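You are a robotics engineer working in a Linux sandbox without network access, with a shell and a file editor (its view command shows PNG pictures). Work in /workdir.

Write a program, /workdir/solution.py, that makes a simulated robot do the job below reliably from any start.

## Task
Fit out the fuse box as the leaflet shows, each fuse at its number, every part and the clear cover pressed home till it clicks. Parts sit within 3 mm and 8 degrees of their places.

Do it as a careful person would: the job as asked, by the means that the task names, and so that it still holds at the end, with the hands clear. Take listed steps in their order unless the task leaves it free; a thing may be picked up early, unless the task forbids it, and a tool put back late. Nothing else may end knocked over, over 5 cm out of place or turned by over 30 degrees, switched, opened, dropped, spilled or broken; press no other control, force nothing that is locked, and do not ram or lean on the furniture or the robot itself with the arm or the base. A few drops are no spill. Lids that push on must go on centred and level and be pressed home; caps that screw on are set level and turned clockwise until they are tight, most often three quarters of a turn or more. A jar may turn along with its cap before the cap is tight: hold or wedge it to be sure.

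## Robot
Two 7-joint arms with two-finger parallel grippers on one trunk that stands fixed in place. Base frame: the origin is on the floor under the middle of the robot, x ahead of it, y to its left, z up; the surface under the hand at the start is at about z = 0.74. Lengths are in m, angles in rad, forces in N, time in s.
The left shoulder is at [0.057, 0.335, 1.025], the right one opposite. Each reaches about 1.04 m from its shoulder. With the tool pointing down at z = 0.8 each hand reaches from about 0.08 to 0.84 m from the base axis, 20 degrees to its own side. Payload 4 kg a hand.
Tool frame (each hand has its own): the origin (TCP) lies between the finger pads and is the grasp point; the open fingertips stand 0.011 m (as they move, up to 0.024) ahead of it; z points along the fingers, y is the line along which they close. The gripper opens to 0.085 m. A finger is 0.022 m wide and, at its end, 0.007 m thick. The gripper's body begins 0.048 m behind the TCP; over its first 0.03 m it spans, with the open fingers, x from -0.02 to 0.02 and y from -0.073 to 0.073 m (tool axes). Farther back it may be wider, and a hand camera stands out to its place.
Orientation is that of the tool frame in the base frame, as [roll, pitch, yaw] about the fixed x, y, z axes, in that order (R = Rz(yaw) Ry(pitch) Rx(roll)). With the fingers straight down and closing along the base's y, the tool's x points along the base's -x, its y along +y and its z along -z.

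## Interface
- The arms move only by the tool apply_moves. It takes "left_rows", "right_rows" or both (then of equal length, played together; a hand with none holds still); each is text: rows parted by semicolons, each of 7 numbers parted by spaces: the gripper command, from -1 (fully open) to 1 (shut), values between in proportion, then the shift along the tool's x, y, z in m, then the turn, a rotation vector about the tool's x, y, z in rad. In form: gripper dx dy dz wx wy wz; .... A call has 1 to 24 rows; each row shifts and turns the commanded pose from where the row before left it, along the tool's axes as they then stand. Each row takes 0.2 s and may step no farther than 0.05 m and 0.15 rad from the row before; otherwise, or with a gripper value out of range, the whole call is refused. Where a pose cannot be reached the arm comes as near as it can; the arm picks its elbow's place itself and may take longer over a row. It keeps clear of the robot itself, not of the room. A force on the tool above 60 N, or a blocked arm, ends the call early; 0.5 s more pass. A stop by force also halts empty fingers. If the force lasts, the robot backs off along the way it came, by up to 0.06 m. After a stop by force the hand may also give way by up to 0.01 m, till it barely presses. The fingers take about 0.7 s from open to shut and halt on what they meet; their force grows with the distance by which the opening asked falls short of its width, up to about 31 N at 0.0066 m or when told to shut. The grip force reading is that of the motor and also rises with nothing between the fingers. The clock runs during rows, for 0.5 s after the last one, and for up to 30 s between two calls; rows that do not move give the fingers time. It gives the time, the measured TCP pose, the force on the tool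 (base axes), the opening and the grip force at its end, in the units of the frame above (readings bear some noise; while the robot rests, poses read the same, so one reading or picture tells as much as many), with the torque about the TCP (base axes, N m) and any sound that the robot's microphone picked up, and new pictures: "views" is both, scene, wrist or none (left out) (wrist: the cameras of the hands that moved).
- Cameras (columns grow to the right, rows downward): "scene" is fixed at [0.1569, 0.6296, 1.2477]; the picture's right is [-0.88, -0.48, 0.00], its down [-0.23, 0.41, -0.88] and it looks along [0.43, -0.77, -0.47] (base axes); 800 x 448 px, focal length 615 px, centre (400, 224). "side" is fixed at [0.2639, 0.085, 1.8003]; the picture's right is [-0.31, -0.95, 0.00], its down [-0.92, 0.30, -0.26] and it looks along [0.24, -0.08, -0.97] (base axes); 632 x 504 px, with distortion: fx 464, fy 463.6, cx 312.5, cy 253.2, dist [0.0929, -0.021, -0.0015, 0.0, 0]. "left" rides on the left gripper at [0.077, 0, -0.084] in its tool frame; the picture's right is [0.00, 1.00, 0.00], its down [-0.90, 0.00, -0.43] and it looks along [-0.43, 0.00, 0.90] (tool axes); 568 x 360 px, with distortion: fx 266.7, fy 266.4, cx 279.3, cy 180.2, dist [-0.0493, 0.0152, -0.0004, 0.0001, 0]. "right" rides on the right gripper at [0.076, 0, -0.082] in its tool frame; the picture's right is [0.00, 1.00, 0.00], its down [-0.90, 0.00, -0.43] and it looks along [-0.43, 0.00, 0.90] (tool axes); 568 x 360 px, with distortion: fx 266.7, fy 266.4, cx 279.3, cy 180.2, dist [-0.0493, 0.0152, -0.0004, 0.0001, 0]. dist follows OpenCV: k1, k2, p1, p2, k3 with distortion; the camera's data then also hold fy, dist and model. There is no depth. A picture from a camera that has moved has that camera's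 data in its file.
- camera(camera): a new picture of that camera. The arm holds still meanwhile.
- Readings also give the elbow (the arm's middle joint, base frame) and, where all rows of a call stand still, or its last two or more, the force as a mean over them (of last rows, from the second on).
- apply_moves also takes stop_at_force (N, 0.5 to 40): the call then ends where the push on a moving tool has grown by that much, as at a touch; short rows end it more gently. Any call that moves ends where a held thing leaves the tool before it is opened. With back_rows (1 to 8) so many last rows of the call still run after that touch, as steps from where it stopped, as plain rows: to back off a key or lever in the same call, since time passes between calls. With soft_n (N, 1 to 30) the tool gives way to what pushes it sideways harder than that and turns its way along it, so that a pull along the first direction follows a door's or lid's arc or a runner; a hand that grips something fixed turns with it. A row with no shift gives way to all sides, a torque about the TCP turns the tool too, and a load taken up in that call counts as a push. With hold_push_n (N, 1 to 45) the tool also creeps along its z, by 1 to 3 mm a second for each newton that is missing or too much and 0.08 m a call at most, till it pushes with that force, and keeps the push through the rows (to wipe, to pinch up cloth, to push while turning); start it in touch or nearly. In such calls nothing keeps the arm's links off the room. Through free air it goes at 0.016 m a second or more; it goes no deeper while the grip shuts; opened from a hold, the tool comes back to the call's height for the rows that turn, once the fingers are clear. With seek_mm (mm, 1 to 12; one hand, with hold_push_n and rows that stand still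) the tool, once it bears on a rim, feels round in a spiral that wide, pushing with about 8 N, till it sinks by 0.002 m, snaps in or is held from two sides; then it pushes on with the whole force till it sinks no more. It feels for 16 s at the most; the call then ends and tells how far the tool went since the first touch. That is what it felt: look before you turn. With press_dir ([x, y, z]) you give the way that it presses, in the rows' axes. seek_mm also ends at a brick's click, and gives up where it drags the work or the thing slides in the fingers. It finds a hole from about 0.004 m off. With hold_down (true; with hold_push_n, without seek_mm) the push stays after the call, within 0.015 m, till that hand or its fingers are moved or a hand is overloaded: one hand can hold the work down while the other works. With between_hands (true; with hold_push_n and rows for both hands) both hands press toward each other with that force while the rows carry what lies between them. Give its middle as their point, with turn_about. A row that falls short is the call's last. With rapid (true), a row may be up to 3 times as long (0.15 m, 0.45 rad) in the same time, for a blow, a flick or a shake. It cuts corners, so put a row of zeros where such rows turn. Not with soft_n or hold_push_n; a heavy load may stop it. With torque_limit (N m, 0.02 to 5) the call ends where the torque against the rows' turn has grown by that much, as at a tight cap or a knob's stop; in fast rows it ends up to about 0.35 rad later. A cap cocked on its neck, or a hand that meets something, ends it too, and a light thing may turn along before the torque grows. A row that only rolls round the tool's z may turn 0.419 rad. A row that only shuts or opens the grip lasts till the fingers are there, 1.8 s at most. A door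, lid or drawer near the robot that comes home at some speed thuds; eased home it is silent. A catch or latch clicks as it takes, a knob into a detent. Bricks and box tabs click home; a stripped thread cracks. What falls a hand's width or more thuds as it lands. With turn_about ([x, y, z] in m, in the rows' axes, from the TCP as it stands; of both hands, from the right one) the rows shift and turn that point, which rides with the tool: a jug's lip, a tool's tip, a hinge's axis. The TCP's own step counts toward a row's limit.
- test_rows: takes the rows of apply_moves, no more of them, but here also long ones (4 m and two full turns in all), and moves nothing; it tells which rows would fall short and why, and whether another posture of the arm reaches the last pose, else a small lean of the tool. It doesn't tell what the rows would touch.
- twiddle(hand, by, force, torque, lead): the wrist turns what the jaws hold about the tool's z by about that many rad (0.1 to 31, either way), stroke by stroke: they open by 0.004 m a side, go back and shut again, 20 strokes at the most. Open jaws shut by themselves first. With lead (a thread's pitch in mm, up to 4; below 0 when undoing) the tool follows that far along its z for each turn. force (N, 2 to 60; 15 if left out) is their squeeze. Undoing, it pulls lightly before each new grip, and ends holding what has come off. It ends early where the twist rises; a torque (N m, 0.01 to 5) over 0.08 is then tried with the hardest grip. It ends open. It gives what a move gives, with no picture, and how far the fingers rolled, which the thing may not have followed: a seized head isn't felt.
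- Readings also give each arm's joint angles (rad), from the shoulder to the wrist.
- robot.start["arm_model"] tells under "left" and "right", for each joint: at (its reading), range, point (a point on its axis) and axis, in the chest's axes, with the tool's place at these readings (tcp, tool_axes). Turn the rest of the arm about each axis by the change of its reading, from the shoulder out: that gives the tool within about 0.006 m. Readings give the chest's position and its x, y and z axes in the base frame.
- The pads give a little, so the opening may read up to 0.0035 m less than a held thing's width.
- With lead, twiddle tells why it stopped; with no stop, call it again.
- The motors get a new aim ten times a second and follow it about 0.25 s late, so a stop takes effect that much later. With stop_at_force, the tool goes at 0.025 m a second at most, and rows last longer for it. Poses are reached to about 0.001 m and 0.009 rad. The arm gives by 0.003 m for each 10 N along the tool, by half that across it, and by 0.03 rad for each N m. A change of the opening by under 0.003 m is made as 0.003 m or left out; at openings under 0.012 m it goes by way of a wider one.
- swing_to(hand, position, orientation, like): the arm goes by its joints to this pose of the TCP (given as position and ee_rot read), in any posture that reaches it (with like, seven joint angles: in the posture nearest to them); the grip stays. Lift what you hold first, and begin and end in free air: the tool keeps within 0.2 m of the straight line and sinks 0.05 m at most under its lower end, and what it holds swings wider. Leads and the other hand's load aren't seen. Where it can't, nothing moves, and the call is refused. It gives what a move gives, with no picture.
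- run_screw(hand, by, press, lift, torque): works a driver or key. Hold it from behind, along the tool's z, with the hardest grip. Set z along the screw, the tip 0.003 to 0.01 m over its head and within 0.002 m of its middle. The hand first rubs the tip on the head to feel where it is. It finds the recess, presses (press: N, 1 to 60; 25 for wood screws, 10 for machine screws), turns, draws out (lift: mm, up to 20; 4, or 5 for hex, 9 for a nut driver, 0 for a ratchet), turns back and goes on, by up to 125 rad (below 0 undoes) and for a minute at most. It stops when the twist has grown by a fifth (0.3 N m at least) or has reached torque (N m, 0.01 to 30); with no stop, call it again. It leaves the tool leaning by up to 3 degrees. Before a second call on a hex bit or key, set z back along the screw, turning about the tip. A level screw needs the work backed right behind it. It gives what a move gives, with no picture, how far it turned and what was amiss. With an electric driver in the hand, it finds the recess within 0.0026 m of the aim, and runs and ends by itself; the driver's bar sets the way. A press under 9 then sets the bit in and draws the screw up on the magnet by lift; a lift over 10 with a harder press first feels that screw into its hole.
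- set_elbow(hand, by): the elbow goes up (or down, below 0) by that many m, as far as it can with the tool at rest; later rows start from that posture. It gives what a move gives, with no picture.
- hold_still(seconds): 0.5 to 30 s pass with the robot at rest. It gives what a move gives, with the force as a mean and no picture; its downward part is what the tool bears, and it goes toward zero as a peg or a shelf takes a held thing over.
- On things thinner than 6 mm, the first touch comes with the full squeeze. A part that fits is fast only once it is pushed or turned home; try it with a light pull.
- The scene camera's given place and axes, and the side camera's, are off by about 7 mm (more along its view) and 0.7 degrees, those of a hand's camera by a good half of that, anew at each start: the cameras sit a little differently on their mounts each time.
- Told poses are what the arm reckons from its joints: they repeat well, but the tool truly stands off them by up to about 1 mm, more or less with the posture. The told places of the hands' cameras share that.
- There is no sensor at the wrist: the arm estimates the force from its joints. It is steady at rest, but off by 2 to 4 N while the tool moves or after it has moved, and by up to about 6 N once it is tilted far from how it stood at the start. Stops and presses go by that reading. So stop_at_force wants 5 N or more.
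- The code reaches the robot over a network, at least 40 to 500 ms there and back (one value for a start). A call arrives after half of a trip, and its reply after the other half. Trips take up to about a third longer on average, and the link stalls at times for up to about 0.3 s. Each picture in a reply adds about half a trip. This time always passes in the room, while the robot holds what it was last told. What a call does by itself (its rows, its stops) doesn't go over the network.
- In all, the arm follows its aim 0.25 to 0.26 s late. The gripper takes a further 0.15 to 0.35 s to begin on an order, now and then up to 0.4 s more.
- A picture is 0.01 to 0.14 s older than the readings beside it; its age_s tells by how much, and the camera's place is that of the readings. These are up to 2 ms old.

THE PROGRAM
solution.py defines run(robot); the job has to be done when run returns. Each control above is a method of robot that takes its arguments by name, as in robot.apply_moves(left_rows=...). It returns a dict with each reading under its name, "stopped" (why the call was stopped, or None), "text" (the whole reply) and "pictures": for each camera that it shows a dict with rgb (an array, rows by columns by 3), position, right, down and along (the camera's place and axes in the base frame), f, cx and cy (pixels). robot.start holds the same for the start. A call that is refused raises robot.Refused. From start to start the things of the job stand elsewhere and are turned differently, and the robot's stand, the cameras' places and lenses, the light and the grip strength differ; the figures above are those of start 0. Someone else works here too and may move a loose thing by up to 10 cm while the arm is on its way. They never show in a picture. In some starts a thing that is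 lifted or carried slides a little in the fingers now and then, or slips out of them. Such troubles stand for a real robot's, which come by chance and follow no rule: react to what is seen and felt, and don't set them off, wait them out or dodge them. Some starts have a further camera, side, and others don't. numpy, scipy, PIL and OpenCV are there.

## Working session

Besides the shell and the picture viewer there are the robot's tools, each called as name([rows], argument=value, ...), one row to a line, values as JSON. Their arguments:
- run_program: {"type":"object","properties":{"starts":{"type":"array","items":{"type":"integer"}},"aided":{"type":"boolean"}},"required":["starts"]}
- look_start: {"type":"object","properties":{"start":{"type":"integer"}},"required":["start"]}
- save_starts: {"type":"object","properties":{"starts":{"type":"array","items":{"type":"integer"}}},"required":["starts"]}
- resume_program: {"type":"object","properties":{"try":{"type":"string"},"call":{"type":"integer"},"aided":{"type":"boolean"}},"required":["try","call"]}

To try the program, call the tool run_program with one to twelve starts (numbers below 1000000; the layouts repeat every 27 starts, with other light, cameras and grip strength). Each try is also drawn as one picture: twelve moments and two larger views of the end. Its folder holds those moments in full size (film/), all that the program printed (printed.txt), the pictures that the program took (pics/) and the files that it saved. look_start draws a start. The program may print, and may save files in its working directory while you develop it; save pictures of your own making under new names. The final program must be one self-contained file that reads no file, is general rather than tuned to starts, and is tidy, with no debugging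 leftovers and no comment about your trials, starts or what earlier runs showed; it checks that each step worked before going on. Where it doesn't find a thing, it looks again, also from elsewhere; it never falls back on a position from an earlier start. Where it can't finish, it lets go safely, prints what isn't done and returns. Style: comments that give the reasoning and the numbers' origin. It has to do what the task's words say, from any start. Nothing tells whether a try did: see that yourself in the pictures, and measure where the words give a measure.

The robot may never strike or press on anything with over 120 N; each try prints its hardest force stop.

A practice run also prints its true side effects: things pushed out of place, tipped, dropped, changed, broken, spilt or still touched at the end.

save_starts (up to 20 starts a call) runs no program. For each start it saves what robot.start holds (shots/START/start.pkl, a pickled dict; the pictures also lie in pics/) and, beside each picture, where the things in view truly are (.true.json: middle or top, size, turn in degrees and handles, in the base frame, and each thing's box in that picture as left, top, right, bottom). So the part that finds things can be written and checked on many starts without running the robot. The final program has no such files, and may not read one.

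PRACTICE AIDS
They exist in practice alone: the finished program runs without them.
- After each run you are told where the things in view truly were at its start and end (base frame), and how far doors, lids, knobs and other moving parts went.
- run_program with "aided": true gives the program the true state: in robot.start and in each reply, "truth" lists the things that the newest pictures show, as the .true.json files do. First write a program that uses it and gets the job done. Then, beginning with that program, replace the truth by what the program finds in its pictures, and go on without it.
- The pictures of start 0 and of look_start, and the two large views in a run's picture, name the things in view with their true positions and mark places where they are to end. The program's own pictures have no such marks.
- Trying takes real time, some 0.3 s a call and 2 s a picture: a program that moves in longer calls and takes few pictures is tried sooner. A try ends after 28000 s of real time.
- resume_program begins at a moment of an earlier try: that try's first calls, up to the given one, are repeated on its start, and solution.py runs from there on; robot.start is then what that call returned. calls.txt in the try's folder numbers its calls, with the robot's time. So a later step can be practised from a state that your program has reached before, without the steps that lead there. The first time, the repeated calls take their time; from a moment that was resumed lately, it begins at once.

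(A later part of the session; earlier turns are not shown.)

run_program(starts=[1,2,6,7,9,10,11,14,15,20,23,26])

```text
start 1: the program crashed; ended at 0 s after 0 calls; force stops 0; side effects: none; picture: runs/023_start1/film.png
truly, at the start (base frame, m): green thirty amp fuse middle [0.694, 0.281, 0.743], turned 175.0 degrees; blue fifteen amp fuse middle [0.47, 0.099, 0.743], turned -76.0 degrees; red ten amp fuse middle [0.585, 0.132, 0.743], turned -179.0 degrees; orange five amp fuse middle [0.423, 0.266, 0.743], turned -60.0 degrees; yellow twenty amp fuse middle [0.428, 0.053, 0.743], turned -16.0 degrees; red ten amp fuse middle [0.476, 0.189, 0.743], turned 38.0 degrees; purple three amp fuse middle [0.628, 0.21, 0.757], turned -90.0 degrees; blue fifteen amp fuse middle [0.582, 0.294, 0.743], turned -8.0 degrees; black relay middle [0.447, -0.496, 0.747], turned 81.0 degrees; white relay middle [0.601, -0.526, 0.747], turned 10.0 degrees; white relay middle [0.792, -0.404, 0.747], turned -55.0 degrees; black relay middle [0.844, -0.351, 0.747], turned -62.0 degrees; round flasher middle [0.747, -0.173, 0.754], turned -132.0 degrees; brown diode middle [0.464, -0.161, 0.745], turned -118.0 degrees; blue igniter middle [0.727, -0.092, 0.752], turned 78.0 degrees; clear fuse cover middle [0.706, 0.153, 0.753], turned -48.0 degrees
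truly, at the end (base frame, m): green thirty amp fuse middle [0.694, 0.281, 0.743], turned 175.0 degrees; blue fifteen amp fuse middle [0.47, 0.099, 0.743], turned -76.0 degrees; red ten amp fuse middle [0.585, 0.132, 0.743], turned -179.0 degrees; orange five amp fuse middle [0.423, 0.266, 0.743], turned -60.0 degrees; yellow twenty amp fuse middle [0.428, 0.053, 0.743], turned -16.0 degrees; red ten amp fuse middle [0.476, 0.189, 0.743], turned 38.0 degrees; purple three amp fuse middle [0.628, 0.21, 0.757], turned -90.0 degrees; blue fifteen amp fuse middle [0.582, 0.294, 0.743], turned -8.0 degrees; black relay middle [0.447, -0.496, 0.747], turned 81.0 degrees; white relay middle [0.601, -0.526, 0.747], turned 10.0 degrees; white relay middle [0.792, -0.404, 0.747], turned -55.0 degrees; black relay middle [0.844, -0.351, 0.747], turned -62.0 degrees; round flasher middle [0.747, -0.173, 0.754], turned -132.0 degrees; brown diode middle [0.464, -0.161, 0.745], turned -118.0 degrees; blue igniter middle [0.727, -0.092, 0.752], turned 78.0 degrees; clear fuse cover middle [0.706, 0.153, 0.753], turned -48.0 degrees
Traceback (most recent call last):
  File "solution.py", line 12, in run
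    L=Hand(robot,'left'); R=Hand(robot,'right'); L.reach(shifted(L.pose,(0,.25,-.05)),OB)
                                                 ~~~~~~~^^^^^^^^^^^^^^^^^^^^^^^^^^^^^^^^^
  File "/workdir/core.py", line 256, in reach
    path = next((path for path in self.paths(goal, obstacles) if self.can_follow(path)), None)
  File "/workdir/core.py", line 256, in <genexpr>
    path = next((path for path in self.paths(goal, obstacles) if self.can_follow(path)), None)
                                  ~~~~~~~~~~^^^^^^^^^^^^^^^^^
  File "/workdir/core.py", line 247, in paths
    path = sweep(self.pose, up) * (up[2, 3] > self.pose[2, 3]) + path
           ~~~~~~~~~~~~~~~~~~~~~^~~~~~~~~~~~~~~~~~~~~~~~~~~~~~
TypeError: can't multiply sequence by non-int of type 'numpy.bool'

start 2: the program crashed; ended at 0 s after 0 calls; force stops 0; side effects: none; picture: runs/023_start2/film.png
truly, at the start (base frame, m): green thirty amp fuse middle [0.678, 0.3, 0.757], turned -90.0 degrees; blue fifteen amp fuse middle [0.63, 0.266, 0.743], turned 148.0 degrees; red ten amp fuse middle [0.739, 0.142, 0.743], turned 103.0 degrees; orange five amp fuse middle [0.366, 0.303, 0.743], turned 1.0 degrees; yellow twenty amp fuse middle [0.386, 0.171, 0.743], turned -116.0 degrees; red ten amp fuse middle [0.734, 0.197, 0.743], turned 35.0 degrees; purple three amp fuse middle [0.678, 0.26, 0.757], turned -90.0 degrees; blue fifteen amp fuse middle [0.699, 0.376, 0.745], turned 7.0 degrees; black relay middle [0.741, 0.025, 0.747], turned -113.0 degrees; white relay middle [0.808, -0.253, 0.747], turned -35.0 degrees; white relay middle [0.494, -0.401, 0.747], turned 156.0 degrees; black relay middle [0.482, -0.2, 0.747], turned 161.0 degrees; round flasher middle [0.718, -0.534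, 0.754], turned -58.0 degrees; brown diode middle [0.761, -0.201, 0.745], turned -95.0 degrees; blue igniter middle [0.457, -0.133, 0.752], turned 78.0 degrees; clear fuse cover middle [0.761, 0.303, 0.753], turned -87.0 degrees
truly, at the end (base frame, m): green thirty amp fuse middle [0.678, 0.3, 0.757], turned -90.0 degrees; blue fifteen amp fuse middle [0.63, 0.266, 0.743], turned 148.0 degrees; red ten amp fuse middle [0.739, 0.142, 0.743], turned 103.0 degrees; orange five amp fuse middle [0.366, 0.303, 0.743], turned 1.0 degrees; yellow twenty amp fuse middle [0.386, 0.171, 0.743], turned -116.0 degrees; red ten amp fuse middle [0.734, 0.197, 0.743], turned 35.0 degrees; purple three amp fuse middle [0.678, 0.26, 0.757], turned -90.0 degrees; blue fifteen amp fuse middle [0.699, 0.376, 0.745], turned 7.0 degrees; black relay middle [0.741, 0.025, 0.747], turned -113.0 degrees; white relay middle [0.808, -0.253, 0.747], turned -35.0 degrees; white relay middle [0.494, -0.401, 0.747], turned 156.0 degrees; black relay middle [0.482, -0.2, 0.747], turned 161.0 degrees; round flasher middle [0.718, -0.534, 0.754], turned -58.0 degrees; brown diode middle [0.761, -0.201, 0.745], turned -95.0 degrees; blue igniter middle [0.457, -0.133, 0.752], turned 78.0 degrees; clear fuse cover middle [0.761, 0.303, 0.753], turned -87.0 degrees
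Traceback (most recent call last):
  File "solution.py", line 12, in run
    L=Hand(robot,'left'); R=Hand(robot,'right'); L.reach(shifted(L.pose,(0,.25,-.05)),OB)
                                                 ~~~~~~~^^^^^^^^^^^^^^^^^^^^^^^^^^^^^^^^^
  File "/workdir/core.py", line 256, in reach
    path = next((path for path in self.paths(goal, obstacles) if self.can_follow(path)), None)
  File "/workdir/core.py", line 256, in <genexpr>
    path = next((path for path in self.paths(goal, obstacles) if self.can_follow(path)), None)
                                  ~~~~~~~~~~^^^^^^^^^^^^^^^^^
  File "/workdir/core.py", line 247, in paths
    path = sweep(self.pose, up) * (up[2, 3] > self.pose[2, 3]) + path
           ~~~~~~~~~~~~~~~~~~~~~^~~~~~~~~~~~~~~~~~~~~~~~~~~~~~
TypeError: can't multiply sequence by non-int of type 'numpy.bool'

start 6: the program crashed; ended at 0 s after 0 calls; force stops 0; side effects: none; picture: runs/023_start6/film.png
truly, at the start (base frame, m): green thirty amp fuse middle [0.482, 0.268, 0.743], turned 92.0 degrees; blue fifteen amp fuse middle [0.441, 0.128, 0.743], turned 177.0 degrees; red ten amp fuse middle [0.7, 0.107, 0.743], turned -41.0 degrees; orange five amp fuse middle [0.395, 0.278, 0.743], turned 150.0 degrees; yellow twenty amp fuse middle [0.48, 0.118, 0.743], turned -1.0 degrees; red ten amp fuse middle [0.539, 0.298, 0.759], turned -23.0 degrees; purple three amp fuse middle [0.576, 0.235, 0.743], turned -144.0 degrees; blue fifteen amp fuse middle [0.488, 0.336, 0.743], turned -46.0 degrees; black relay middle [0.747, -0.152, 0.747], turned 15.0 degrees; white relay middle [0.503, -0.549, 0.747], turned 153.0 degrees; white relay middle [0.675, -0.2, 0.747], turned -103.0 degrees; black relay middle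 [0.455, -0.279, 0.747], turned 4.0 degrees; round flasher middle [0.793, -0.311, 0.754], turned -58.0 degrees; brown diode middle [0.722, -0.034, 0.745], turned -147.0 degrees; blue igniter middle [0.381, -0.348, 0.752], turned 43.0 degrees; clear fuse cover middle [0.761, 0.235, 0.753], turned 157.0 degrees
truly, at the end (base frame, m): green thirty amp fuse middle [0.482, 0.268, 0.743], turned 92.0 degrees; blue fifteen amp fuse middle [0.441, 0.128, 0.743], turned 177.0 degrees; red ten amp fuse middle [0.7, 0.107, 0.743], turned -41.0 degrees; orange five amp fuse middle [0.395, 0.278, 0.743], turned 150.0 degrees; yellow twenty amp fuse middle [0.48, 0.118, 0.743], turned -1.0 degrees; red ten amp fuse middle [0.539, 0.298, 0.759], turned -23.0 degrees; purple three amp fuse middle [0.576, 0.235, 0.743], turned -144.0 degrees; blue fifteen amp fuse middle [0.488, 0.336, 0.743], turned -46.0 degrees; black relay middle [0.747, -0.152, 0.747], turned 15.0 degrees; white relay middle [0.503, -0.549, 0.747], turned 153.0 degrees; white relay middle [0.675, -0.2, 0.747], turned -103.0 degrees; black relay middle [0.455, -0.279, 0.747], turned 4.0 degrees; round flasher middle [0.793, -0.311, 0.754], turned -58.0 degrees; brown diode middle [0.722, -0.034, 0.745], turned -147.0 degrees; blue igniter middle [0.381, -0.348, 0.752], turned 43.0 degrees; clear fuse cover middle [0.761, 0.235, 0.753], turned 157.0 degrees
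Traceback (most recent call last):
  File "solution.py", line 12, in run
    L=Hand(robot,'left'); R=Hand(robot,'right'); L.reach(shifted(L.pose,(0,.25,-.05)),OB)
                                                 ~~~~~~~^^^^^^^^^^^^^^^^^^^^^^^^^^^^^^^^^
  File "/workdir/core.py", line 256, in reach
    path = next((path for path in self.paths(goal, obstacles) if self.can_follow(path)), None)
  File "/workdir/core.py", line 256, in <genexpr>
    path = next((path for path in self.paths(goal, obstacles) if self.can_follow(path)), None)
                                  ~~~~~~~~~~^^^^^^^^^^^^^^^^^
  File "/workdir/core.py", line 247, in paths
    path = sweep(self.pose, up) * (up[2, 3] > self.pose[2, 3]) + path
           ~~~~~~~~~~~~~~~~~~~~~^~~~~~~~~~~~~~~~~~~~~~~~~~~~~~
TypeError: can't multiply sequence by non-int of type 'numpy.bool'

start 7: the program crashed; ended at 0 s after 0 calls; force stops 0; side effects: none; picture: runs/023_start7/film.png
truly, at the start (base frame, m): green thirty amp fuse middle [0.583, 0.326, 0.743], turned -86.0 degrees; blue fifteen amp fuse middle [0.314, 0.279, 0.743], turned -109.0 degrees; red ten amp fuse middle [0.473, 0.159, 0.743], turned -137.0 degrees; orange five amp fuse middle [0.377, 0.452, 0.743], turned 24.0 degrees; yellow twenty amp fuse middle [0.414, 0.285, 0.743], turned -48.0 degrees; red ten amp fuse middle [0.43, 0.244, 0.743], turned 175.0 degrees; purple three amp fuse middle [0.628, 0.31, 0.757], turned -90.0 degrees; blue fifteen amp fuse middle [0.591, 0.384, 0.743], turned -154.0 degrees; black relay middle [0.703, -0.34, 0.747], turned 180.0 degrees; white relay middle [0.471, -0.358, 0.747], turned -157.0 degrees; white relay middle [0.661, -0.434, 0.747], turned -101.0 degrees; black relay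 middle [0.417, -0.048, 0.747], turned 171.0 degrees; round flasher middle [0.791, -0.188, 0.754], turned -135.0 degrees; brown diode middle [0.483, -0.009, 0.745], turned 73.0 degrees; blue igniter middle [0.57, -0.337, 0.756], turned -26.0 degrees; clear fuse cover middle [0.702, 0.346, 0.753], turned 73.0 degrees
truly, at the end (base frame, m): green thirty amp fuse middle [0.583, 0.326, 0.743], turned -86.0 degrees; blue fifteen amp fuse middle [0.314, 0.279, 0.743], turned -109.0 degrees; red ten amp fuse middle [0.473, 0.159, 0.743], turned -137.0 degrees; orange five amp fuse middle [0.377, 0.452, 0.743], turned 24.0 degrees; yellow twenty amp fuse middle [0.414, 0.285, 0.743], turned -48.0 degrees; red ten amp fuse middle [0.43, 0.244, 0.743], turned 175.0 degrees; purple three amp fuse middle [0.628, 0.31, 0.757], turned -90.0 degrees; blue fifteen amp fuse middle [0.591, 0.384, 0.743], turned -154.0 degrees; black relay middle [0.703, -0.34, 0.747], turned 180.0 degrees; white relay middle [0.471, -0.358, 0.747], turned -157.0 degrees; white relay middle [0.661, -0.434, 0.747], turned -101.0 degrees; black relay middle [0.417, -0.048, 0.747], turned 171.0 degrees; round flasher middle [0.791, -0.188, 0.754], turned -135.0 degrees; brown diode middle [0.483, -0.009, 0.745], turned 73.0 degrees; blue igniter middle [0.57, -0.337, 0.756], turned -26.0 degrees; clear fuse cover middle [0.702, 0.346, 0.753], turned 73.0 degrees
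Traceback (most recent call last):
  File "solution.py", line 12, in run
    L=Hand(robot,'left'); R=Hand(robot,'right'); L.reach(shifted(L.pose,(0,.25,-.05)),OB)
                                                 ~~~~~~~^^^^^^^^^^^^^^^^^^^^^^^^^^^^^^^^^
  File "/workdir/core.py", line 256, in reach
    path = next((path for path in self.paths(goal, obstacles) if self.can_follow(path)), None)
  File "/workdir/core.py", line 256, in <genexpr>
    path = next((path for path in self.paths(goal, obstacles) if self.can_follow(path)), None)
                                  ~~~~~~~~~~^^^^^^^^^^^^^^^^^
  File "/workdir/core.py", line 247, in paths
    path = sweep(self.pose, up) * (up[2, 3] > self.pose[2, 3]) + path
           ~~~~~~~~~~~~~~~~~~~~~^~~~~~~~~~~~~~~~~~~~~~~~~~~~~~
TypeError: can't multiply sequence by non-int of type 'numpy.bool'

start 9: the program crashed; ended at 0 s after 0 calls; force stops 0; side effects: none; picture: runs/023_start9/film.png
truly, at the start (base frame, m): green thirty amp fuse middle [0.628, 0.3, 0.757], turned -90.0 degrees; blue fifteen amp fuse middle [0.415, 0.158, 0.743], turned -143.0 degrees; red ten amp fuse middle [0.7, 0.095, 0.743], turned -154.0 degrees; orange five amp fuse middle [0.381, 0.346, 0.743], turned 87.0 degrees; yellow twenty amp fuse middle [0.406, 0.221, 0.743], turned 6.0 degrees; red ten amp fuse middle [0.386, 0.284, 0.743], turned 87.0 degrees; purple three amp fuse middle [0.706, 0.198, 0.743], turned -179.0 degrees; blue fifteen amp fuse middle [0.589, 0.297, 0.743], turned -118.0 degrees; black relay middle [0.67, -0.156, 0.752], turned -5.0 degrees; white relay middle [0.444, -0.173, 0.747], turned 179.0 degrees; white relay middle [0.725, -0.287, 0.747], turned 38.0 degrees; black relay middle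 [0.423, 0.027, 0.747], turned -41.0 degrees; round flasher middle [0.755, -0.416, 0.754], turned 48.0 degrees; brown diode middle [0.421, -0.126, 0.745], turned 24.0 degrees; blue igniter middle [0.338, -0.28, 0.752], turned 46.0 degrees; clear fuse cover middle [0.757, 0.268, 0.753], turned 166.0 degrees
truly, at the end (base frame, m): green thirty amp fuse middle [0.628, 0.3, 0.757], turned -90.0 degrees; blue fifteen amp fuse middle [0.415, 0.158, 0.743], turned -143.0 degrees; red ten amp fuse middle [0.7, 0.095, 0.743], turned -154.0 degrees; orange five amp fuse middle [0.381, 0.346, 0.743], turned 87.0 degrees; yellow twenty amp fuse middle [0.406, 0.221, 0.743], turned 6.0 degrees; red ten amp fuse middle [0.386, 0.284, 0.743], turned 87.0 degrees; purple three amp fuse middle [0.706, 0.198, 0.743], turned -179.0 degrees; blue fifteen amp fuse middle [0.589, 0.297, 0.743], turned -118.0 degrees; black relay middle [0.67, -0.156, 0.752], turned -5.0 degrees; white relay middle [0.444, -0.173, 0.747], turned 179.0 degrees; white relay middle [0.725, -0.287, 0.747], turned 38.0 degrees; black relay middle [0.423, 0.027, 0.747], turned -41.0 degrees; round flasher middle [0.755, -0.416, 0.754], turned 48.0 degrees; brown diode middle [0.421, -0.126, 0.745], turned 24.0 degrees; blue igniter middle [0.338, -0.28, 0.752], turned 46.0 degrees; clear fuse cover middle [0.757, 0.268, 0.753], turned 166.0 degrees
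Traceback (most recent call last):
  File "solution.py", line 12, in run
    L=Hand(robot,'left'); R=Hand(robot,'right'); L.reach(shifted(L.pose,(0,.25,-.05)),OB)
                                                 ~~~~~~~^^^^^^^^^^^^^^^^^^^^^^^^^^^^^^^^^
  File "/workdir/core.py", line 256, in reach
    path = next((path for path in self.paths(goal, obstacles) if self.can_follow(path)), None)
  File "/workdir/core.py", line 256, in <genexpr>
    path = next((path for path in self.paths(goal, obstacles) if self.can_follow(path)), None)
                                  ~~~~~~~~~~^^^^^^^^^^^^^^^^^
  File "/workdir/core.py", line 247, in paths
    path = sweep(self.pose, up) * (up[2, 3] > self.pose[2, 3]) + path
           ~~~~~~~~~~~~~~~~~~~~~^~~~~~~~~~~~~~~~~~~~~~~~~~~~~~
TypeError: can't multiply sequence by non-int of type 'numpy.bool'

start 10: the program crashed; ended at 0 s after 0 calls; force stops 0; side effects: none; picture: runs/023_start10/film.png
truly, at the start (base frame, m): green thirty amp fuse middle [0.678, 0.2, 0.757], turned -90.0 degrees; blue fifteen amp fuse middle [0.51, 0.137, 0.743], turned 152.0 degrees; red ten amp fuse middle [0.674, 0.08, 0.747], turned -120.0 degrees; orange five amp fuse middle [0.437, 0.185, 0.743], turned 63.0 degrees; yellow twenty amp fuse middle [0.636, 0.07, 0.743], turned 107.0 degrees; red ten amp fuse middle [0.578, 0.2, 0.757], turned -90.0 degrees; purple three amp fuse middle [0.678, 0.16, 0.757], turned -90.0 degrees; blue fifteen amp fuse middle [0.736, 0.252, 0.743], turned -47.0 degrees; black relay middle [0.51, -0.506, 0.747], turned -24.0 degrees; white relay middle [0.565, -0.561, 0.747], turned 126.0 degrees; white relay middle [0.756, -0.161, 0.747], turned 20.0 degrees; black relay middle [0.78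, -0.25, 0.747], turned -37.0 degrees; round flasher middle [0.722, -0.408, 0.754], turned 110.0 degrees; brown diode middle [0.691, -0.306, 0.745], turned 78.0 degrees; blue igniter middle [0.509, -0.162, 0.752], turned 21.0 degrees; clear fuse cover middle [0.836, 0.162, 0.753], turned -17.0 degrees
truly, at the end (base frame, m): green thirty amp fuse middle [0.678, 0.2, 0.757], turned -90.0 degrees; blue fifteen amp fuse middle [0.51, 0.137, 0.743], turned 152.0 degrees; red ten amp fuse middle [0.674, 0.08, 0.747], turned -120.0 degrees; orange five amp fuse middle [0.437, 0.185, 0.743], turned 63.0 degrees; yellow twenty amp fuse middle [0.636, 0.07, 0.743], turned 107.0 degrees; red ten amp fuse middle [0.578, 0.2, 0.757], turned -90.0 degrees; purple three amp fuse middle [0.678, 0.16, 0.757], turned -90.0 degrees; blue fifteen amp fuse middle [0.736, 0.252, 0.743], turned -47.0 degrees; black relay middle [0.51, -0.506, 0.747], turned -24.0 degrees; white relay middle [0.565, -0.561, 0.747], turned 126.0 degrees; white relay middle [0.756, -0.161, 0.747], turned 20.0 degrees; black relay middle [0.78, -0.25, 0.747], turned -37.0 degrees; round flasher middle [0.722, -0.408, 0.754], turned 110.0 degrees; brown diode middle [0.691, -0.306, 0.745], turned 78.0 degrees; blue igniter middle [0.509, -0.162, 0.752], turned 21.0 degrees; clear fuse cover middle [0.836, 0.162, 0.753], turned -17.0 degrees
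Traceback (most recent call last):
  File "solution.py", line 12, in run
    L=Hand(robot,'left'); R=Hand(robot,'right'); L.reach(shifted(L.pose,(0,.25,-.05)),OB)
                                                 ~~~~~~~^^^^^^^^^^^^^^^^^^^^^^^^^^^^^^^^^
  File "/workdir/core.py", line 256, in reach
    path = next((path for path in self.paths(goal, obstacles) if self.can_follow(path)), None)
  File "/workdir/core.py", line 256, in <genexpr>
    path = next((path for path in self.paths(goal, obstacles) if self.can_follow(path)), None)
                                  ~~~~~~~~~~^^^^^^^^^^^^^^^^^
  File "/workdir/core.py", line 247, in paths
    path = sweep(self.pose, up) * (up[2, 3] > self.pose[2, 3]) + path
           ~~~~~~~~~~~~~~~~~~~~~^~~~~~~~~~~~~~~~~~~~~~~~~~~~~~
TypeError: can't multiply sequence by non-int of type 'numpy.bool'

start 11: the program crashed; ended at 0 s after 0 calls; force stops 0; side effects: none; picture: runs/023_start11/film.png
truly, at the start (base frame, m): green thirty amp fuse middle [0.452, 0.23, 0.743], turned 134.0 degrees; blue fifteen amp fuse middle [0.528, 0.31, 0.757], turned -90.0 degrees; red ten amp fuse middle [0.719, 0.164, 0.743], turned -32.0 degrees; orange five amp fuse middle [0.493, 0.396, 0.743], turned -177.0 degrees; yellow twenty amp fuse middle [0.538, 0.226, 0.746], turned -90.0 degrees; red ten amp fuse middle [0.485, 0.334, 0.743], turned 92.0 degrees; purple three amp fuse middle [0.628, 0.31, 0.757], turned -90.0 degrees; blue fifteen amp fuse middle [0.657, 0.396, 0.743], turned -112.0 degrees; black relay middle [0.71, -0.457, 0.747], turned 119.0 degrees; white relay middle [0.427, -0.123, 0.747], turned 68.0 degrees; white relay middle [0.691, -0.07, 0.747], turned -66.0 degrees; black relay middle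 [0.731, -0.132, 0.747], turned -133.0 degrees; round flasher middle [0.612, -0.164, 0.757], turned 93.0 degrees; brown diode middle [0.482, -0.058, 0.745], turned 152.0 degrees; blue igniter middle [0.725, -0.229, 0.752], turned -72.0 degrees; clear fuse cover middle [0.723, 0.343, 0.753], turned -106.0 degrees
truly, at the end (base frame, m): green thirty amp fuse middle [0.452, 0.23, 0.743], turned 134.0 degrees; blue fifteen amp fuse middle [0.528, 0.31, 0.757], turned -90.0 degrees; red ten amp fuse middle [0.719, 0.164, 0.743], turned -32.0 degrees; orange five amp fuse middle [0.493, 0.396, 0.743], turned -177.0 degrees; yellow twenty amp fuse middle [0.538, 0.226, 0.746], turned -90.0 degrees; red ten amp fuse middle [0.485, 0.334, 0.743], turned 92.0 degrees; purple three amp fuse middle [0.628, 0.31, 0.757], turned -90.0 degrees; blue fifteen amp fuse middle [0.657, 0.396, 0.743], turned -112.0 degrees; black relay middle [0.71, -0.457, 0.747], turned 119.0 degrees; white relay middle [0.427, -0.123, 0.747], turned 68.0 degrees; white relay middle [0.691, -0.07, 0.747], turned -66.0 degrees; black relay middle [0.731, -0.132, 0.747], turned -133.0 degrees; round flasher middle [0.612, -0.164, 0.757], turned 93.0 degrees; brown diode middle [0.482, -0.058, 0.745], turned 152.0 degrees; blue igniter middle [0.725, -0.229, 0.752], turned -72.0 degrees; clear fuse cover middle [0.723, 0.343, 0.753], turned -106.0 degrees
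Traceback (most recent call last):
  File "solution.py", line 12, in run
    L=Hand(robot,'left'); R=Hand(robot,'right'); L.reach(shifted(L.pose,(0,.25,-.05)),OB)
                                                 ~~~~~~~^^^^^^^^^^^^^^^^^^^^^^^^^^^^^^^^^
  File "/workdir/core.py", line 256, in reach
    path = next((path for path in self.paths(goal, obstacles) if self.can_follow(path)), None)
  File "/workdir/core.py", line 256, in <genexpr>
    path = next((path for path in self.paths(goal, obstacles) if self.can_follow(path)), None)
                                  ~~~~~~~~~~^^^^^^^^^^^^^^^^^
  File "/workdir/core.py", line 247, in paths
    path = sweep(self.pose, up) * (up[2, 3] > self.pose[2, 3]) + path
           ~~~~~~~~~~~~~~~~~~~~~^~~~~~~~~~~~~~~~~~~~~~~~~~~~~~
TypeError: can't multiply sequence by non-int of type 'numpy.bool'

start 14: the program crashed; ended at 0 s after 0 calls; force stops 0; side effects: none; picture: runs/023_start14/film.png
truly, at the start (base frame, m): green thirty amp fuse middle [0.678, 0.3, 0.757], turned -90.0 degrees; blue fifteen amp fuse middle [0.423, 0.127, 0.743], turned 33.0 degrees; red ten amp fuse middle [0.667, 0.181, 0.747], turned -95.0 degrees; orange five amp fuse middle [0.72, 0.33, 0.743], turned -20.0 degrees; yellow twenty amp fuse middle [0.474, 0.14, 0.743], turned -172.0 degrees; red ten amp fuse middle [0.578, 0.3, 0.757], turned -90.0 degrees; purple three amp fuse middle [0.528, 0.257, 0.743], turned 34.0 degrees; blue fifteen amp fuse middle [0.63, 0.301, 0.743], turned -136.0 degrees; black relay middle [0.428, -0.029, 0.747], turned -161.0 degrees; white relay middle [0.744, -0.229, 0.747], turned 130.0 degrees; white relay middle [0.509, -0.514, 0.747], turned -157.0 degrees; black relay middle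 [0.581, -0.218, 0.752], turned 87.0 degrees; round flasher middle [0.519, 0.018, 0.754], turned -124.0 degrees; brown diode middle [0.757, -0.009, 0.745], turned -86.0 degrees; blue igniter middle [0.496, -0.364, 0.752], turned 176.0 degrees; clear fuse cover middle [0.778, 0.233, 0.753], turned -60.0 degrees
truly, at the end (base frame, m): green thirty amp fuse middle [0.678, 0.3, 0.757], turned -90.0 degrees; blue fifteen amp fuse middle [0.423, 0.127, 0.743], turned 33.0 degrees; red ten amp fuse middle [0.667, 0.181, 0.747], turned -95.0 degrees; orange five amp fuse middle [0.72, 0.33, 0.743], turned -20.0 degrees; yellow twenty amp fuse middle [0.474, 0.14, 0.743], turned -172.0 degrees; red ten amp fuse middle [0.578, 0.3, 0.757], turned -90.0 degrees; purple three amp fuse middle [0.528, 0.257, 0.743], turned 34.0 degrees; blue fifteen amp fuse middle [0.63, 0.301, 0.743], turned -136.0 degrees; black relay middle [0.428, -0.029, 0.747], turned -161.0 degrees; white relay middle [0.744, -0.229, 0.747], turned 130.0 degrees; white relay middle [0.509, -0.514, 0.747], turned -157.0 degrees; black relay middle [0.581, -0.218, 0.752], turned 87.0 degrees; round flasher middle [0.519, 0.018, 0.754], turned -124.0 degrees; brown diode middle [0.757, -0.009, 0.745], turned -86.0 degrees; blue igniter middle [0.496, -0.364, 0.752], turned 176.0 degrees; clear fuse cover middle [0.778, 0.233, 0.753], turned -60.0 degrees
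Traceback (most recent call last):
  File "solution.py", line 12, in run
    L=Hand(robot,'left'); R=Hand(robot,'right'); L.reach(shifted(L.pose,(0,.25,-.05)),OB)
                                                 ~~~~~~~^^^^^^^^^^^^^^^^^^^^^^^^^^^^^^^^^
  File "/workdir/core.py", line 256, in reach
    path = next((path for path in self.paths(goal, obstacles) if self.can_follow(path)), None)
  File "/workdir/core.py", line 256, in <genexpr>
    path = next((path for path in self.paths(goal, obstacles) if self.can_follow(path)), None)
                                  ~~~~~~~~~~^^^^^^^^^^^^^^^^^
  File "/workdir/core.py", line 247, in paths
    path = sweep(self.pose, up) * (up[2, 3] > self.pose[2, 3]) + path
           ~~~~~~~~~~~~~~~~~~~~~^~~~~~~~~~~~~~~~~~~~~~~~~~~~~~
TypeError: can't multiply sequence by non-int of type 'numpy.bool'

start 15: the program crashed; ended at 0 s after 0 calls; force stops 0; side effects: none; picture: runs/023_start15/film.png
truly, at the start (base frame, m): green thirty amp fuse middle [0.667, 0.322, 0.749], turned -176.0 degrees; blue fifteen amp fuse middle [0.487, 0.182, 0.743], turned 143.0 degrees; red ten amp fuse middle [0.628, 0.119, 0.743], turned -47.0 degrees; orange five amp fuse middle [0.64, 0.376, 0.743], turned -108.0 degrees; yellow twenty amp fuse middle [0.546, 0.14, 0.743], turned -153.0 degrees; red ten amp fuse middle [0.36, 0.195, 0.743], turned 147.0 degrees; purple three amp fuse middle [0.639, 0.211, 0.743], turned 58.0 degrees; blue fifteen amp fuse middle [0.754, 0.293, 0.743], turned -30.0 degrees; black relay middle [0.45, -0.217, 0.747], turned -44.0 degrees; white relay middle [0.746, -0.182, 0.747], turned -97.0 degrees; white relay middle [0.4, -0.359, 0.747], turned 121.0 degrees; black relay middle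 [0.492, -0.062, 0.747], turned 5.0 degrees; round flasher middle [0.506, 0.041, 0.754], turned -127.0 degrees; brown diode middle [0.593, -0.257, 0.749], turned 70.0 degrees; blue igniter middle [0.477, -0.391, 0.752], turned -84.0 degrees; clear fuse cover middle [0.737, 0.162, 0.753], turned 64.0 degrees
truly, at the end (base frame, m): green thirty amp fuse middle [0.667, 0.322, 0.749], turned -176.0 degrees; blue fifteen amp fuse middle [0.487, 0.182, 0.743], turned 143.0 degrees; red ten amp fuse middle [0.628, 0.119, 0.743], turned -47.0 degrees; orange five amp fuse middle [0.64, 0.376, 0.743], turned -108.0 degrees; yellow twenty amp fuse middle [0.546, 0.14, 0.743], turned -153.0 degrees; red ten amp fuse middle [0.36, 0.195, 0.743], turned 147.0 degrees; purple three amp fuse middle [0.639, 0.211, 0.743], turned 58.0 degrees; blue fifteen amp fuse middle [0.754, 0.293, 0.743], turned -30.0 degrees; black relay middle [0.45, -0.217, 0.747], turned -44.0 degrees; white relay middle [0.746, -0.182, 0.747], turned -97.0 degrees; white relay middle [0.4, -0.359, 0.747], turned 121.0 degrees; black relay middle [0.492, -0.062, 0.747], turned 5.0 degrees; round flasher middle [0.506, 0.041, 0.754], turned -127.0 degrees; brown diode middle [0.593, -0.257, 0.749], turned 70.0 degrees; blue igniter middle [0.477, -0.391, 0.752], turned -84.0 degrees; clear fuse cover middle [0.737, 0.162, 0.753], turned 64.0 degrees
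Traceback (most recent call last):
  File "solution.py", line 12, in run
    L=Hand(robot,'left'); R=Hand(robot,'right'); L.reach(shifted(L.pose,(0,.25,-.05)),OB)
                                                 ~~~~~~~^^^^^^^^^^^^^^^^^^^^^^^^^^^^^^^^^
  File "/workdir/core.py", line 256, in reach
    path = next((path for path in self.paths(goal, obstacles) if self.can_follow(path)), None)
  File "/workdir/core.py", line 256, in <genexpr>
    path = next((path for path in self.paths(goal, obstacles) if self.can_follow(path)), None)
                                  ~~~~~~~~~~^^^^^^^^^^^^^^^^^
  File "/workdir/core.py", line 247, in paths
    path = sweep(self.pose, up) * (up[2, 3] > self.pose[2, 3]) + path
           ~~~~~~~~~~~~~~~~~~~~~^~~~~~~~~~~~~~~~~~~~~~~~~~~~~~
TypeError: can't multiply sequence by non-int of type 'numpy.bool'

start 20: the program crashed; ended at 0 s after 0 calls; force stops 0; side effects: none; picture: runs/023_start20/film.png
truly, at the start (base frame, m): green thirty amp fuse middle [0.678, 0.3, 0.757], turned -90.0 degrees; blue fifteen amp fuse middle [0.467, 0.28, 0.743], turned 64.0 degrees; red ten amp fuse middle [0.749, 0.166, 0.743], turned 23.0 degrees; orange five amp fuse middle [0.524, 0.298, 0.743], turned -75.0 degrees; yellow twenty amp fuse middle [0.441, 0.175, 0.743], turned -55.0 degrees; red ten amp fuse middle [0.415, 0.305, 0.743], turned 10.0 degrees; purple three amp fuse middle [0.631, 0.344, 0.743], turned 171.0 degrees; blue fifteen amp fuse middle [0.592, 0.451, 0.743], turned 113.0 degrees; black relay middle [0.753, -0.109, 0.747], turned 109.0 degrees; white relay middle [0.742, -0.385, 0.747], turned 114.0 degrees; white relay middle [0.602, -0.21, 0.747], turned -48.0 degrees; black relay middle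 [0.455, -0.454, 0.747], turned 162.0 degrees; round flasher middle [0.705, -0.221, 0.757], turned -32.0 degrees; brown diode middle [0.432, -0.099, 0.745], turned -113.0 degrees; blue igniter middle [0.474, -0.248, 0.752], turned -83.0 degrees; clear fuse cover middle [0.767, 0.291, 0.753], turned 94.0 degrees
truly, at the end (base frame, m): green thirty amp fuse middle [0.678, 0.3, 0.757], turned -90.0 degrees; blue fifteen amp fuse middle [0.467, 0.28, 0.743], turned 64.0 degrees; red ten amp fuse middle [0.749, 0.166, 0.743], turned 23.0 degrees; orange five amp fuse middle [0.524, 0.298, 0.743], turned -75.0 degrees; yellow twenty amp fuse middle [0.441, 0.175, 0.743], turned -55.0 degrees; red ten amp fuse middle [0.415, 0.305, 0.743], turned 10.0 degrees; purple three amp fuse middle [0.631, 0.344, 0.743], turned 171.0 degrees; blue fifteen amp fuse middle [0.592, 0.451, 0.743], turned 113.0 degrees; black relay middle [0.753, -0.109, 0.747], turned 109.0 degrees; white relay middle [0.742, -0.385, 0.747], turned 114.0 degrees; white relay middle [0.602, -0.21, 0.747], turned -48.0 degrees; black relay middle [0.455, -0.454, 0.747], turned 162.0 degrees; round flasher middle [0.705, -0.221, 0.757], turned -32.0 degrees; brown diode middle [0.432, -0.099, 0.745], turned -113.0 degrees; blue igniter middle [0.474, -0.248, 0.752], turned -83.0 degrees; clear fuse cover middle [0.767, 0.291, 0.753], turned 94.0 degrees
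Traceback (most recent call last):
  File "solution.py", line 12, in run
    L=Hand(robot,'left'); R=Hand(robot,'right'); L.reach(shifted(L.pose,(0,.25,-.05)),OB)
                                                 ~~~~~~~^^^^^^^^^^^^^^^^^^^^^^^^^^^^^^^^^
  File "/workdir/core.py", line 256, in reach
    path = next((path for path in self.paths(goal, obstacles) if self.can_follow(path)), None)
  File "/workdir/core.py", line 256, in <genexpr>
    path = next((path for path in self.paths(goal, obstacles) if self.can_follow(path)), None)
                                  ~~~~~~~~~~^^^^^^^^^^^^^^^^^
  File "/workdir/core.py", line 247, in paths
    path = sweep(self.pose, up) * (up[2, 3] > self.pose[2, 3]) + path
           ~~~~~~~~~~~~~~~~~~~~~^~~~~~~~~~~~~~~~~~~~~~~~~~~~~~
TypeError: can't multiply sequence by non-int of type 'numpy.bool'

start 23: the program crashed; ended at 0 s after 0 calls; force stops 0; side effects: none; picture: runs/023_start23/film.png
truly, at the start (base frame, m): green thirty amp fuse middle [0.705, 0.207, 0.743], turned 85.0 degrees; blue fifteen amp fuse middle [0.404, 0.095, 0.743], turned -130.0 degrees; red ten amp fuse middle [0.719, 0.056, 0.743], turned -54.0 degrees; orange five amp fuse middle [0.616, 0.406, 0.743], turned -144.0 degrees; yellow twenty amp fuse middle [0.543, 0.187, 0.759], turned -26.0 degrees; red ten amp fuse middle [0.485, 0.242, 0.743], turned 14.0 degrees; purple three amp fuse middle [0.744, 0.175, 0.743], turned 97.0 degrees; blue fifteen amp fuse middle [0.606, 0.356, 0.743], turned -108.0 degrees; black relay middle [0.446, -0.123, 0.747], turned -66.0 degrees; white relay middle [0.763, -0.393, 0.747], turned 94.0 degrees; white relay middle [0.732, -0.192, 0.747], turned 83.0 degrees; black relay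 middle [0.372, -0.24, 0.747], turned -87.0 degrees; round flasher middle [0.58, -0.507, 0.754], turned -157.0 degrees; brown diode middle [0.668, -0.218, 0.752], turned 64.0 degrees; blue igniter middle [0.712, -0.299, 0.752], turned 75.0 degrees; clear fuse cover middle [0.693, 0.12, 0.753], turned -172.0 degrees
truly, at the end (base frame, m): green thirty amp fuse middle [0.705, 0.207, 0.743], turned 85.0 degrees; blue fifteen amp fuse middle [0.404, 0.095, 0.743], turned -130.0 degrees; red ten amp fuse middle [0.719, 0.056, 0.743], turned -54.0 degrees; orange five amp fuse middle [0.616, 0.406, 0.743], turned -144.0 degrees; yellow twenty amp fuse middle [0.543, 0.187, 0.759], turned -26.0 degrees; red ten amp fuse middle [0.485, 0.242, 0.743], turned 14.0 degrees; purple three amp fuse middle [0.744, 0.175, 0.743], turned 97.0 degrees; blue fifteen amp fuse middle [0.606, 0.356, 0.743], turned -108.0 degrees; black relay middle [0.446, -0.123, 0.747], turned -66.0 degrees; white relay middle [0.763, -0.393, 0.747], turned 94.0 degrees; white relay middle [0.732, -0.192, 0.747], turned 83.0 degrees; black relay middle [0.372, -0.24, 0.747], turned -87.0 degrees; round flasher middle [0.58, -0.507, 0.754], turned -157.0 degrees; brown diode middle [0.668, -0.218, 0.752], turned 64.0 degrees; blue igniter middle [0.712, -0.299, 0.752], turned 75.0 degrees; clear fuse cover middle [0.693, 0.12, 0.753], turned -172.0 degrees
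Traceback (most recent call last):
  File "solution.py", line 12, in run
    L=Hand(robot,'left'); R=Hand(robot,'right'); L.reach(shifted(L.pose,(0,.25,-.05)),OB)
                                                 ~~~~~~~^^^^^^^^^^^^^^^^^^^^^^^^^^^^^^^^^
  File "/workdir/core.py", line 256, in reach
    path = next((path for path in self.paths(goal, obstacles) if self.can_follow(path)), None)
  File "/workdir/core.py", line 256, in <genexpr>
    path = next((path for path in self.paths(goal, obstacles) if self.can_follow(path)), None)
                                  ~~~~~~~~~~^^^^^^^^^^^^^^^^^
  File "/workdir/core.py", line 247, in paths
    path = sweep(self.pose, up) * (up[2, 3] > self.pose[2, 3]) + path
           ~~~~~~~~~~~~~~~~~~~~~^~~~~~~~~~~~~~~~~~~~~~~~~~~~~~
TypeError: can't multiply sequence by non-int of type 'numpy.bool'

start 26: the program crashed; ended at 0 s after 0 calls; force stops 0; side effects: none; picture: runs/023_start26/film.png
truly, at the start (base frame, m): green thirty amp fuse middle [0.628, 0.4, 0.757], turned -90.0 degrees; blue fifteen amp fuse middle [0.583, 0.288, 0.743], turned 82.0 degrees; red ten amp fuse middle [0.685, 0.331, 0.743], turned 4.0 degrees; orange five amp fuse middle [0.333, 0.336, 0.743], turned 178.0 degrees; yellow twenty amp fuse middle [0.396, 0.245, 0.743], turned 5.0 degrees; red ten amp fuse middle [0.461, 0.425, 0.743], turned 104.0 degrees; purple three amp fuse middle [0.669, 0.399, 0.743], turned 171.0 degrees; blue fifteen amp fuse middle [0.605, 0.474, 0.745], turned -180.0 degrees; black relay middle [0.593, -0.332, 0.747], turned 85.0 degrees; white relay middle [0.442, 0.181, 0.747], turned 122.0 degrees; white relay middle [0.637, -0.118, 0.752], turned 87.0 degrees; black relay middle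 [0.446, -0.218, 0.747], turned -129.0 degrees; round flasher middle [0.655, -0.39, 0.754], turned -83.0 degrees; brown diode middle [0.683, 0.076, 0.745], turned 37.0 degrees; blue igniter middle [0.546, -0.092, 0.752], turned 106.0 degrees; clear fuse cover middle [0.809, 0.336, 0.753], turned -19.0 degrees
truly, at the end (base frame, m): green thirty amp fuse middle [0.628, 0.4, 0.757], turned -90.0 degrees; blue fifteen amp fuse middle [0.583, 0.288, 0.743], turned 82.0 degrees; red ten amp fuse middle [0.685, 0.331, 0.743], turned 4.0 degrees; orange five amp fuse middle [0.333, 0.336, 0.743], turned 178.0 degrees; yellow twenty amp fuse middle [0.396, 0.245, 0.743], turned 5.0 degrees; red ten amp fuse middle [0.461, 0.425, 0.743], turned 104.0 degrees; purple three amp fuse middle [0.669, 0.399, 0.743], turned 171.0 degrees; blue fifteen amp fuse middle [0.605, 0.474, 0.745], turned -180.0 degrees; black relay middle [0.593, -0.332, 0.747], turned 85.0 degrees; white relay middle [0.442, 0.181, 0.747], turned 122.0 degrees; white relay middle [0.637, -0.118, 0.752], turned 87.0 degrees; black relay middle [0.446, -0.218, 0.747], turned -129.0 degrees; round flasher middle [0.655, -0.39, 0.754], turned -83.0 degrees; brown diode middle [0.683, 0.076, 0.745], turned 37.0 degrees; blue igniter middle [0.546, -0.092, 0.752], turned 106.0 degrees; clear fuse cover middle [0.809, 0.336, 0.753], turned -19.0 degrees
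Traceback (most recent call last):
  File "solution.py", line 12, in run
    L=Hand(robot,'left'); R=Hand(robot,'right'); L.reach(shifted(L.pose,(0,.25,-.05)),OB)
                                                 ~~~~~~~^^^^^^^^^^^^^^^^^^^^^^^^^^^^^^^^^
  File "/workdir/core.py", line 256, in reach
    path = next((path for path in self.paths(goal, obstacles) if self.can_follow(path)), None)
  File "/workdir/core.py", line 256, in <genexpr>
    path = next((path for path in self.paths(goal, obstacles) if self.can_follow(path)), None)
                                  ~~~~~~~~~~^^^^^^^^^^^^^^^^^
  File "/workdir/core.py", line 247, in paths
    path = sweep(self.pose, up) * (up[2, 3] > self.pose[2, 3]) + path
           ~~~~~~~~~~~~~~~~~~~~~^~~~~~~~~~~~~~~~~~~~~~~~~~~~~~
TypeError: can't multiply sequence by non-int of type 'numpy.bool'
```

```bash
cd /workdir; cat runs/023_start1/log.txt | cut -c1-70
```

```text
cat: runs/023_start1/log.txt: No such file or directory
```

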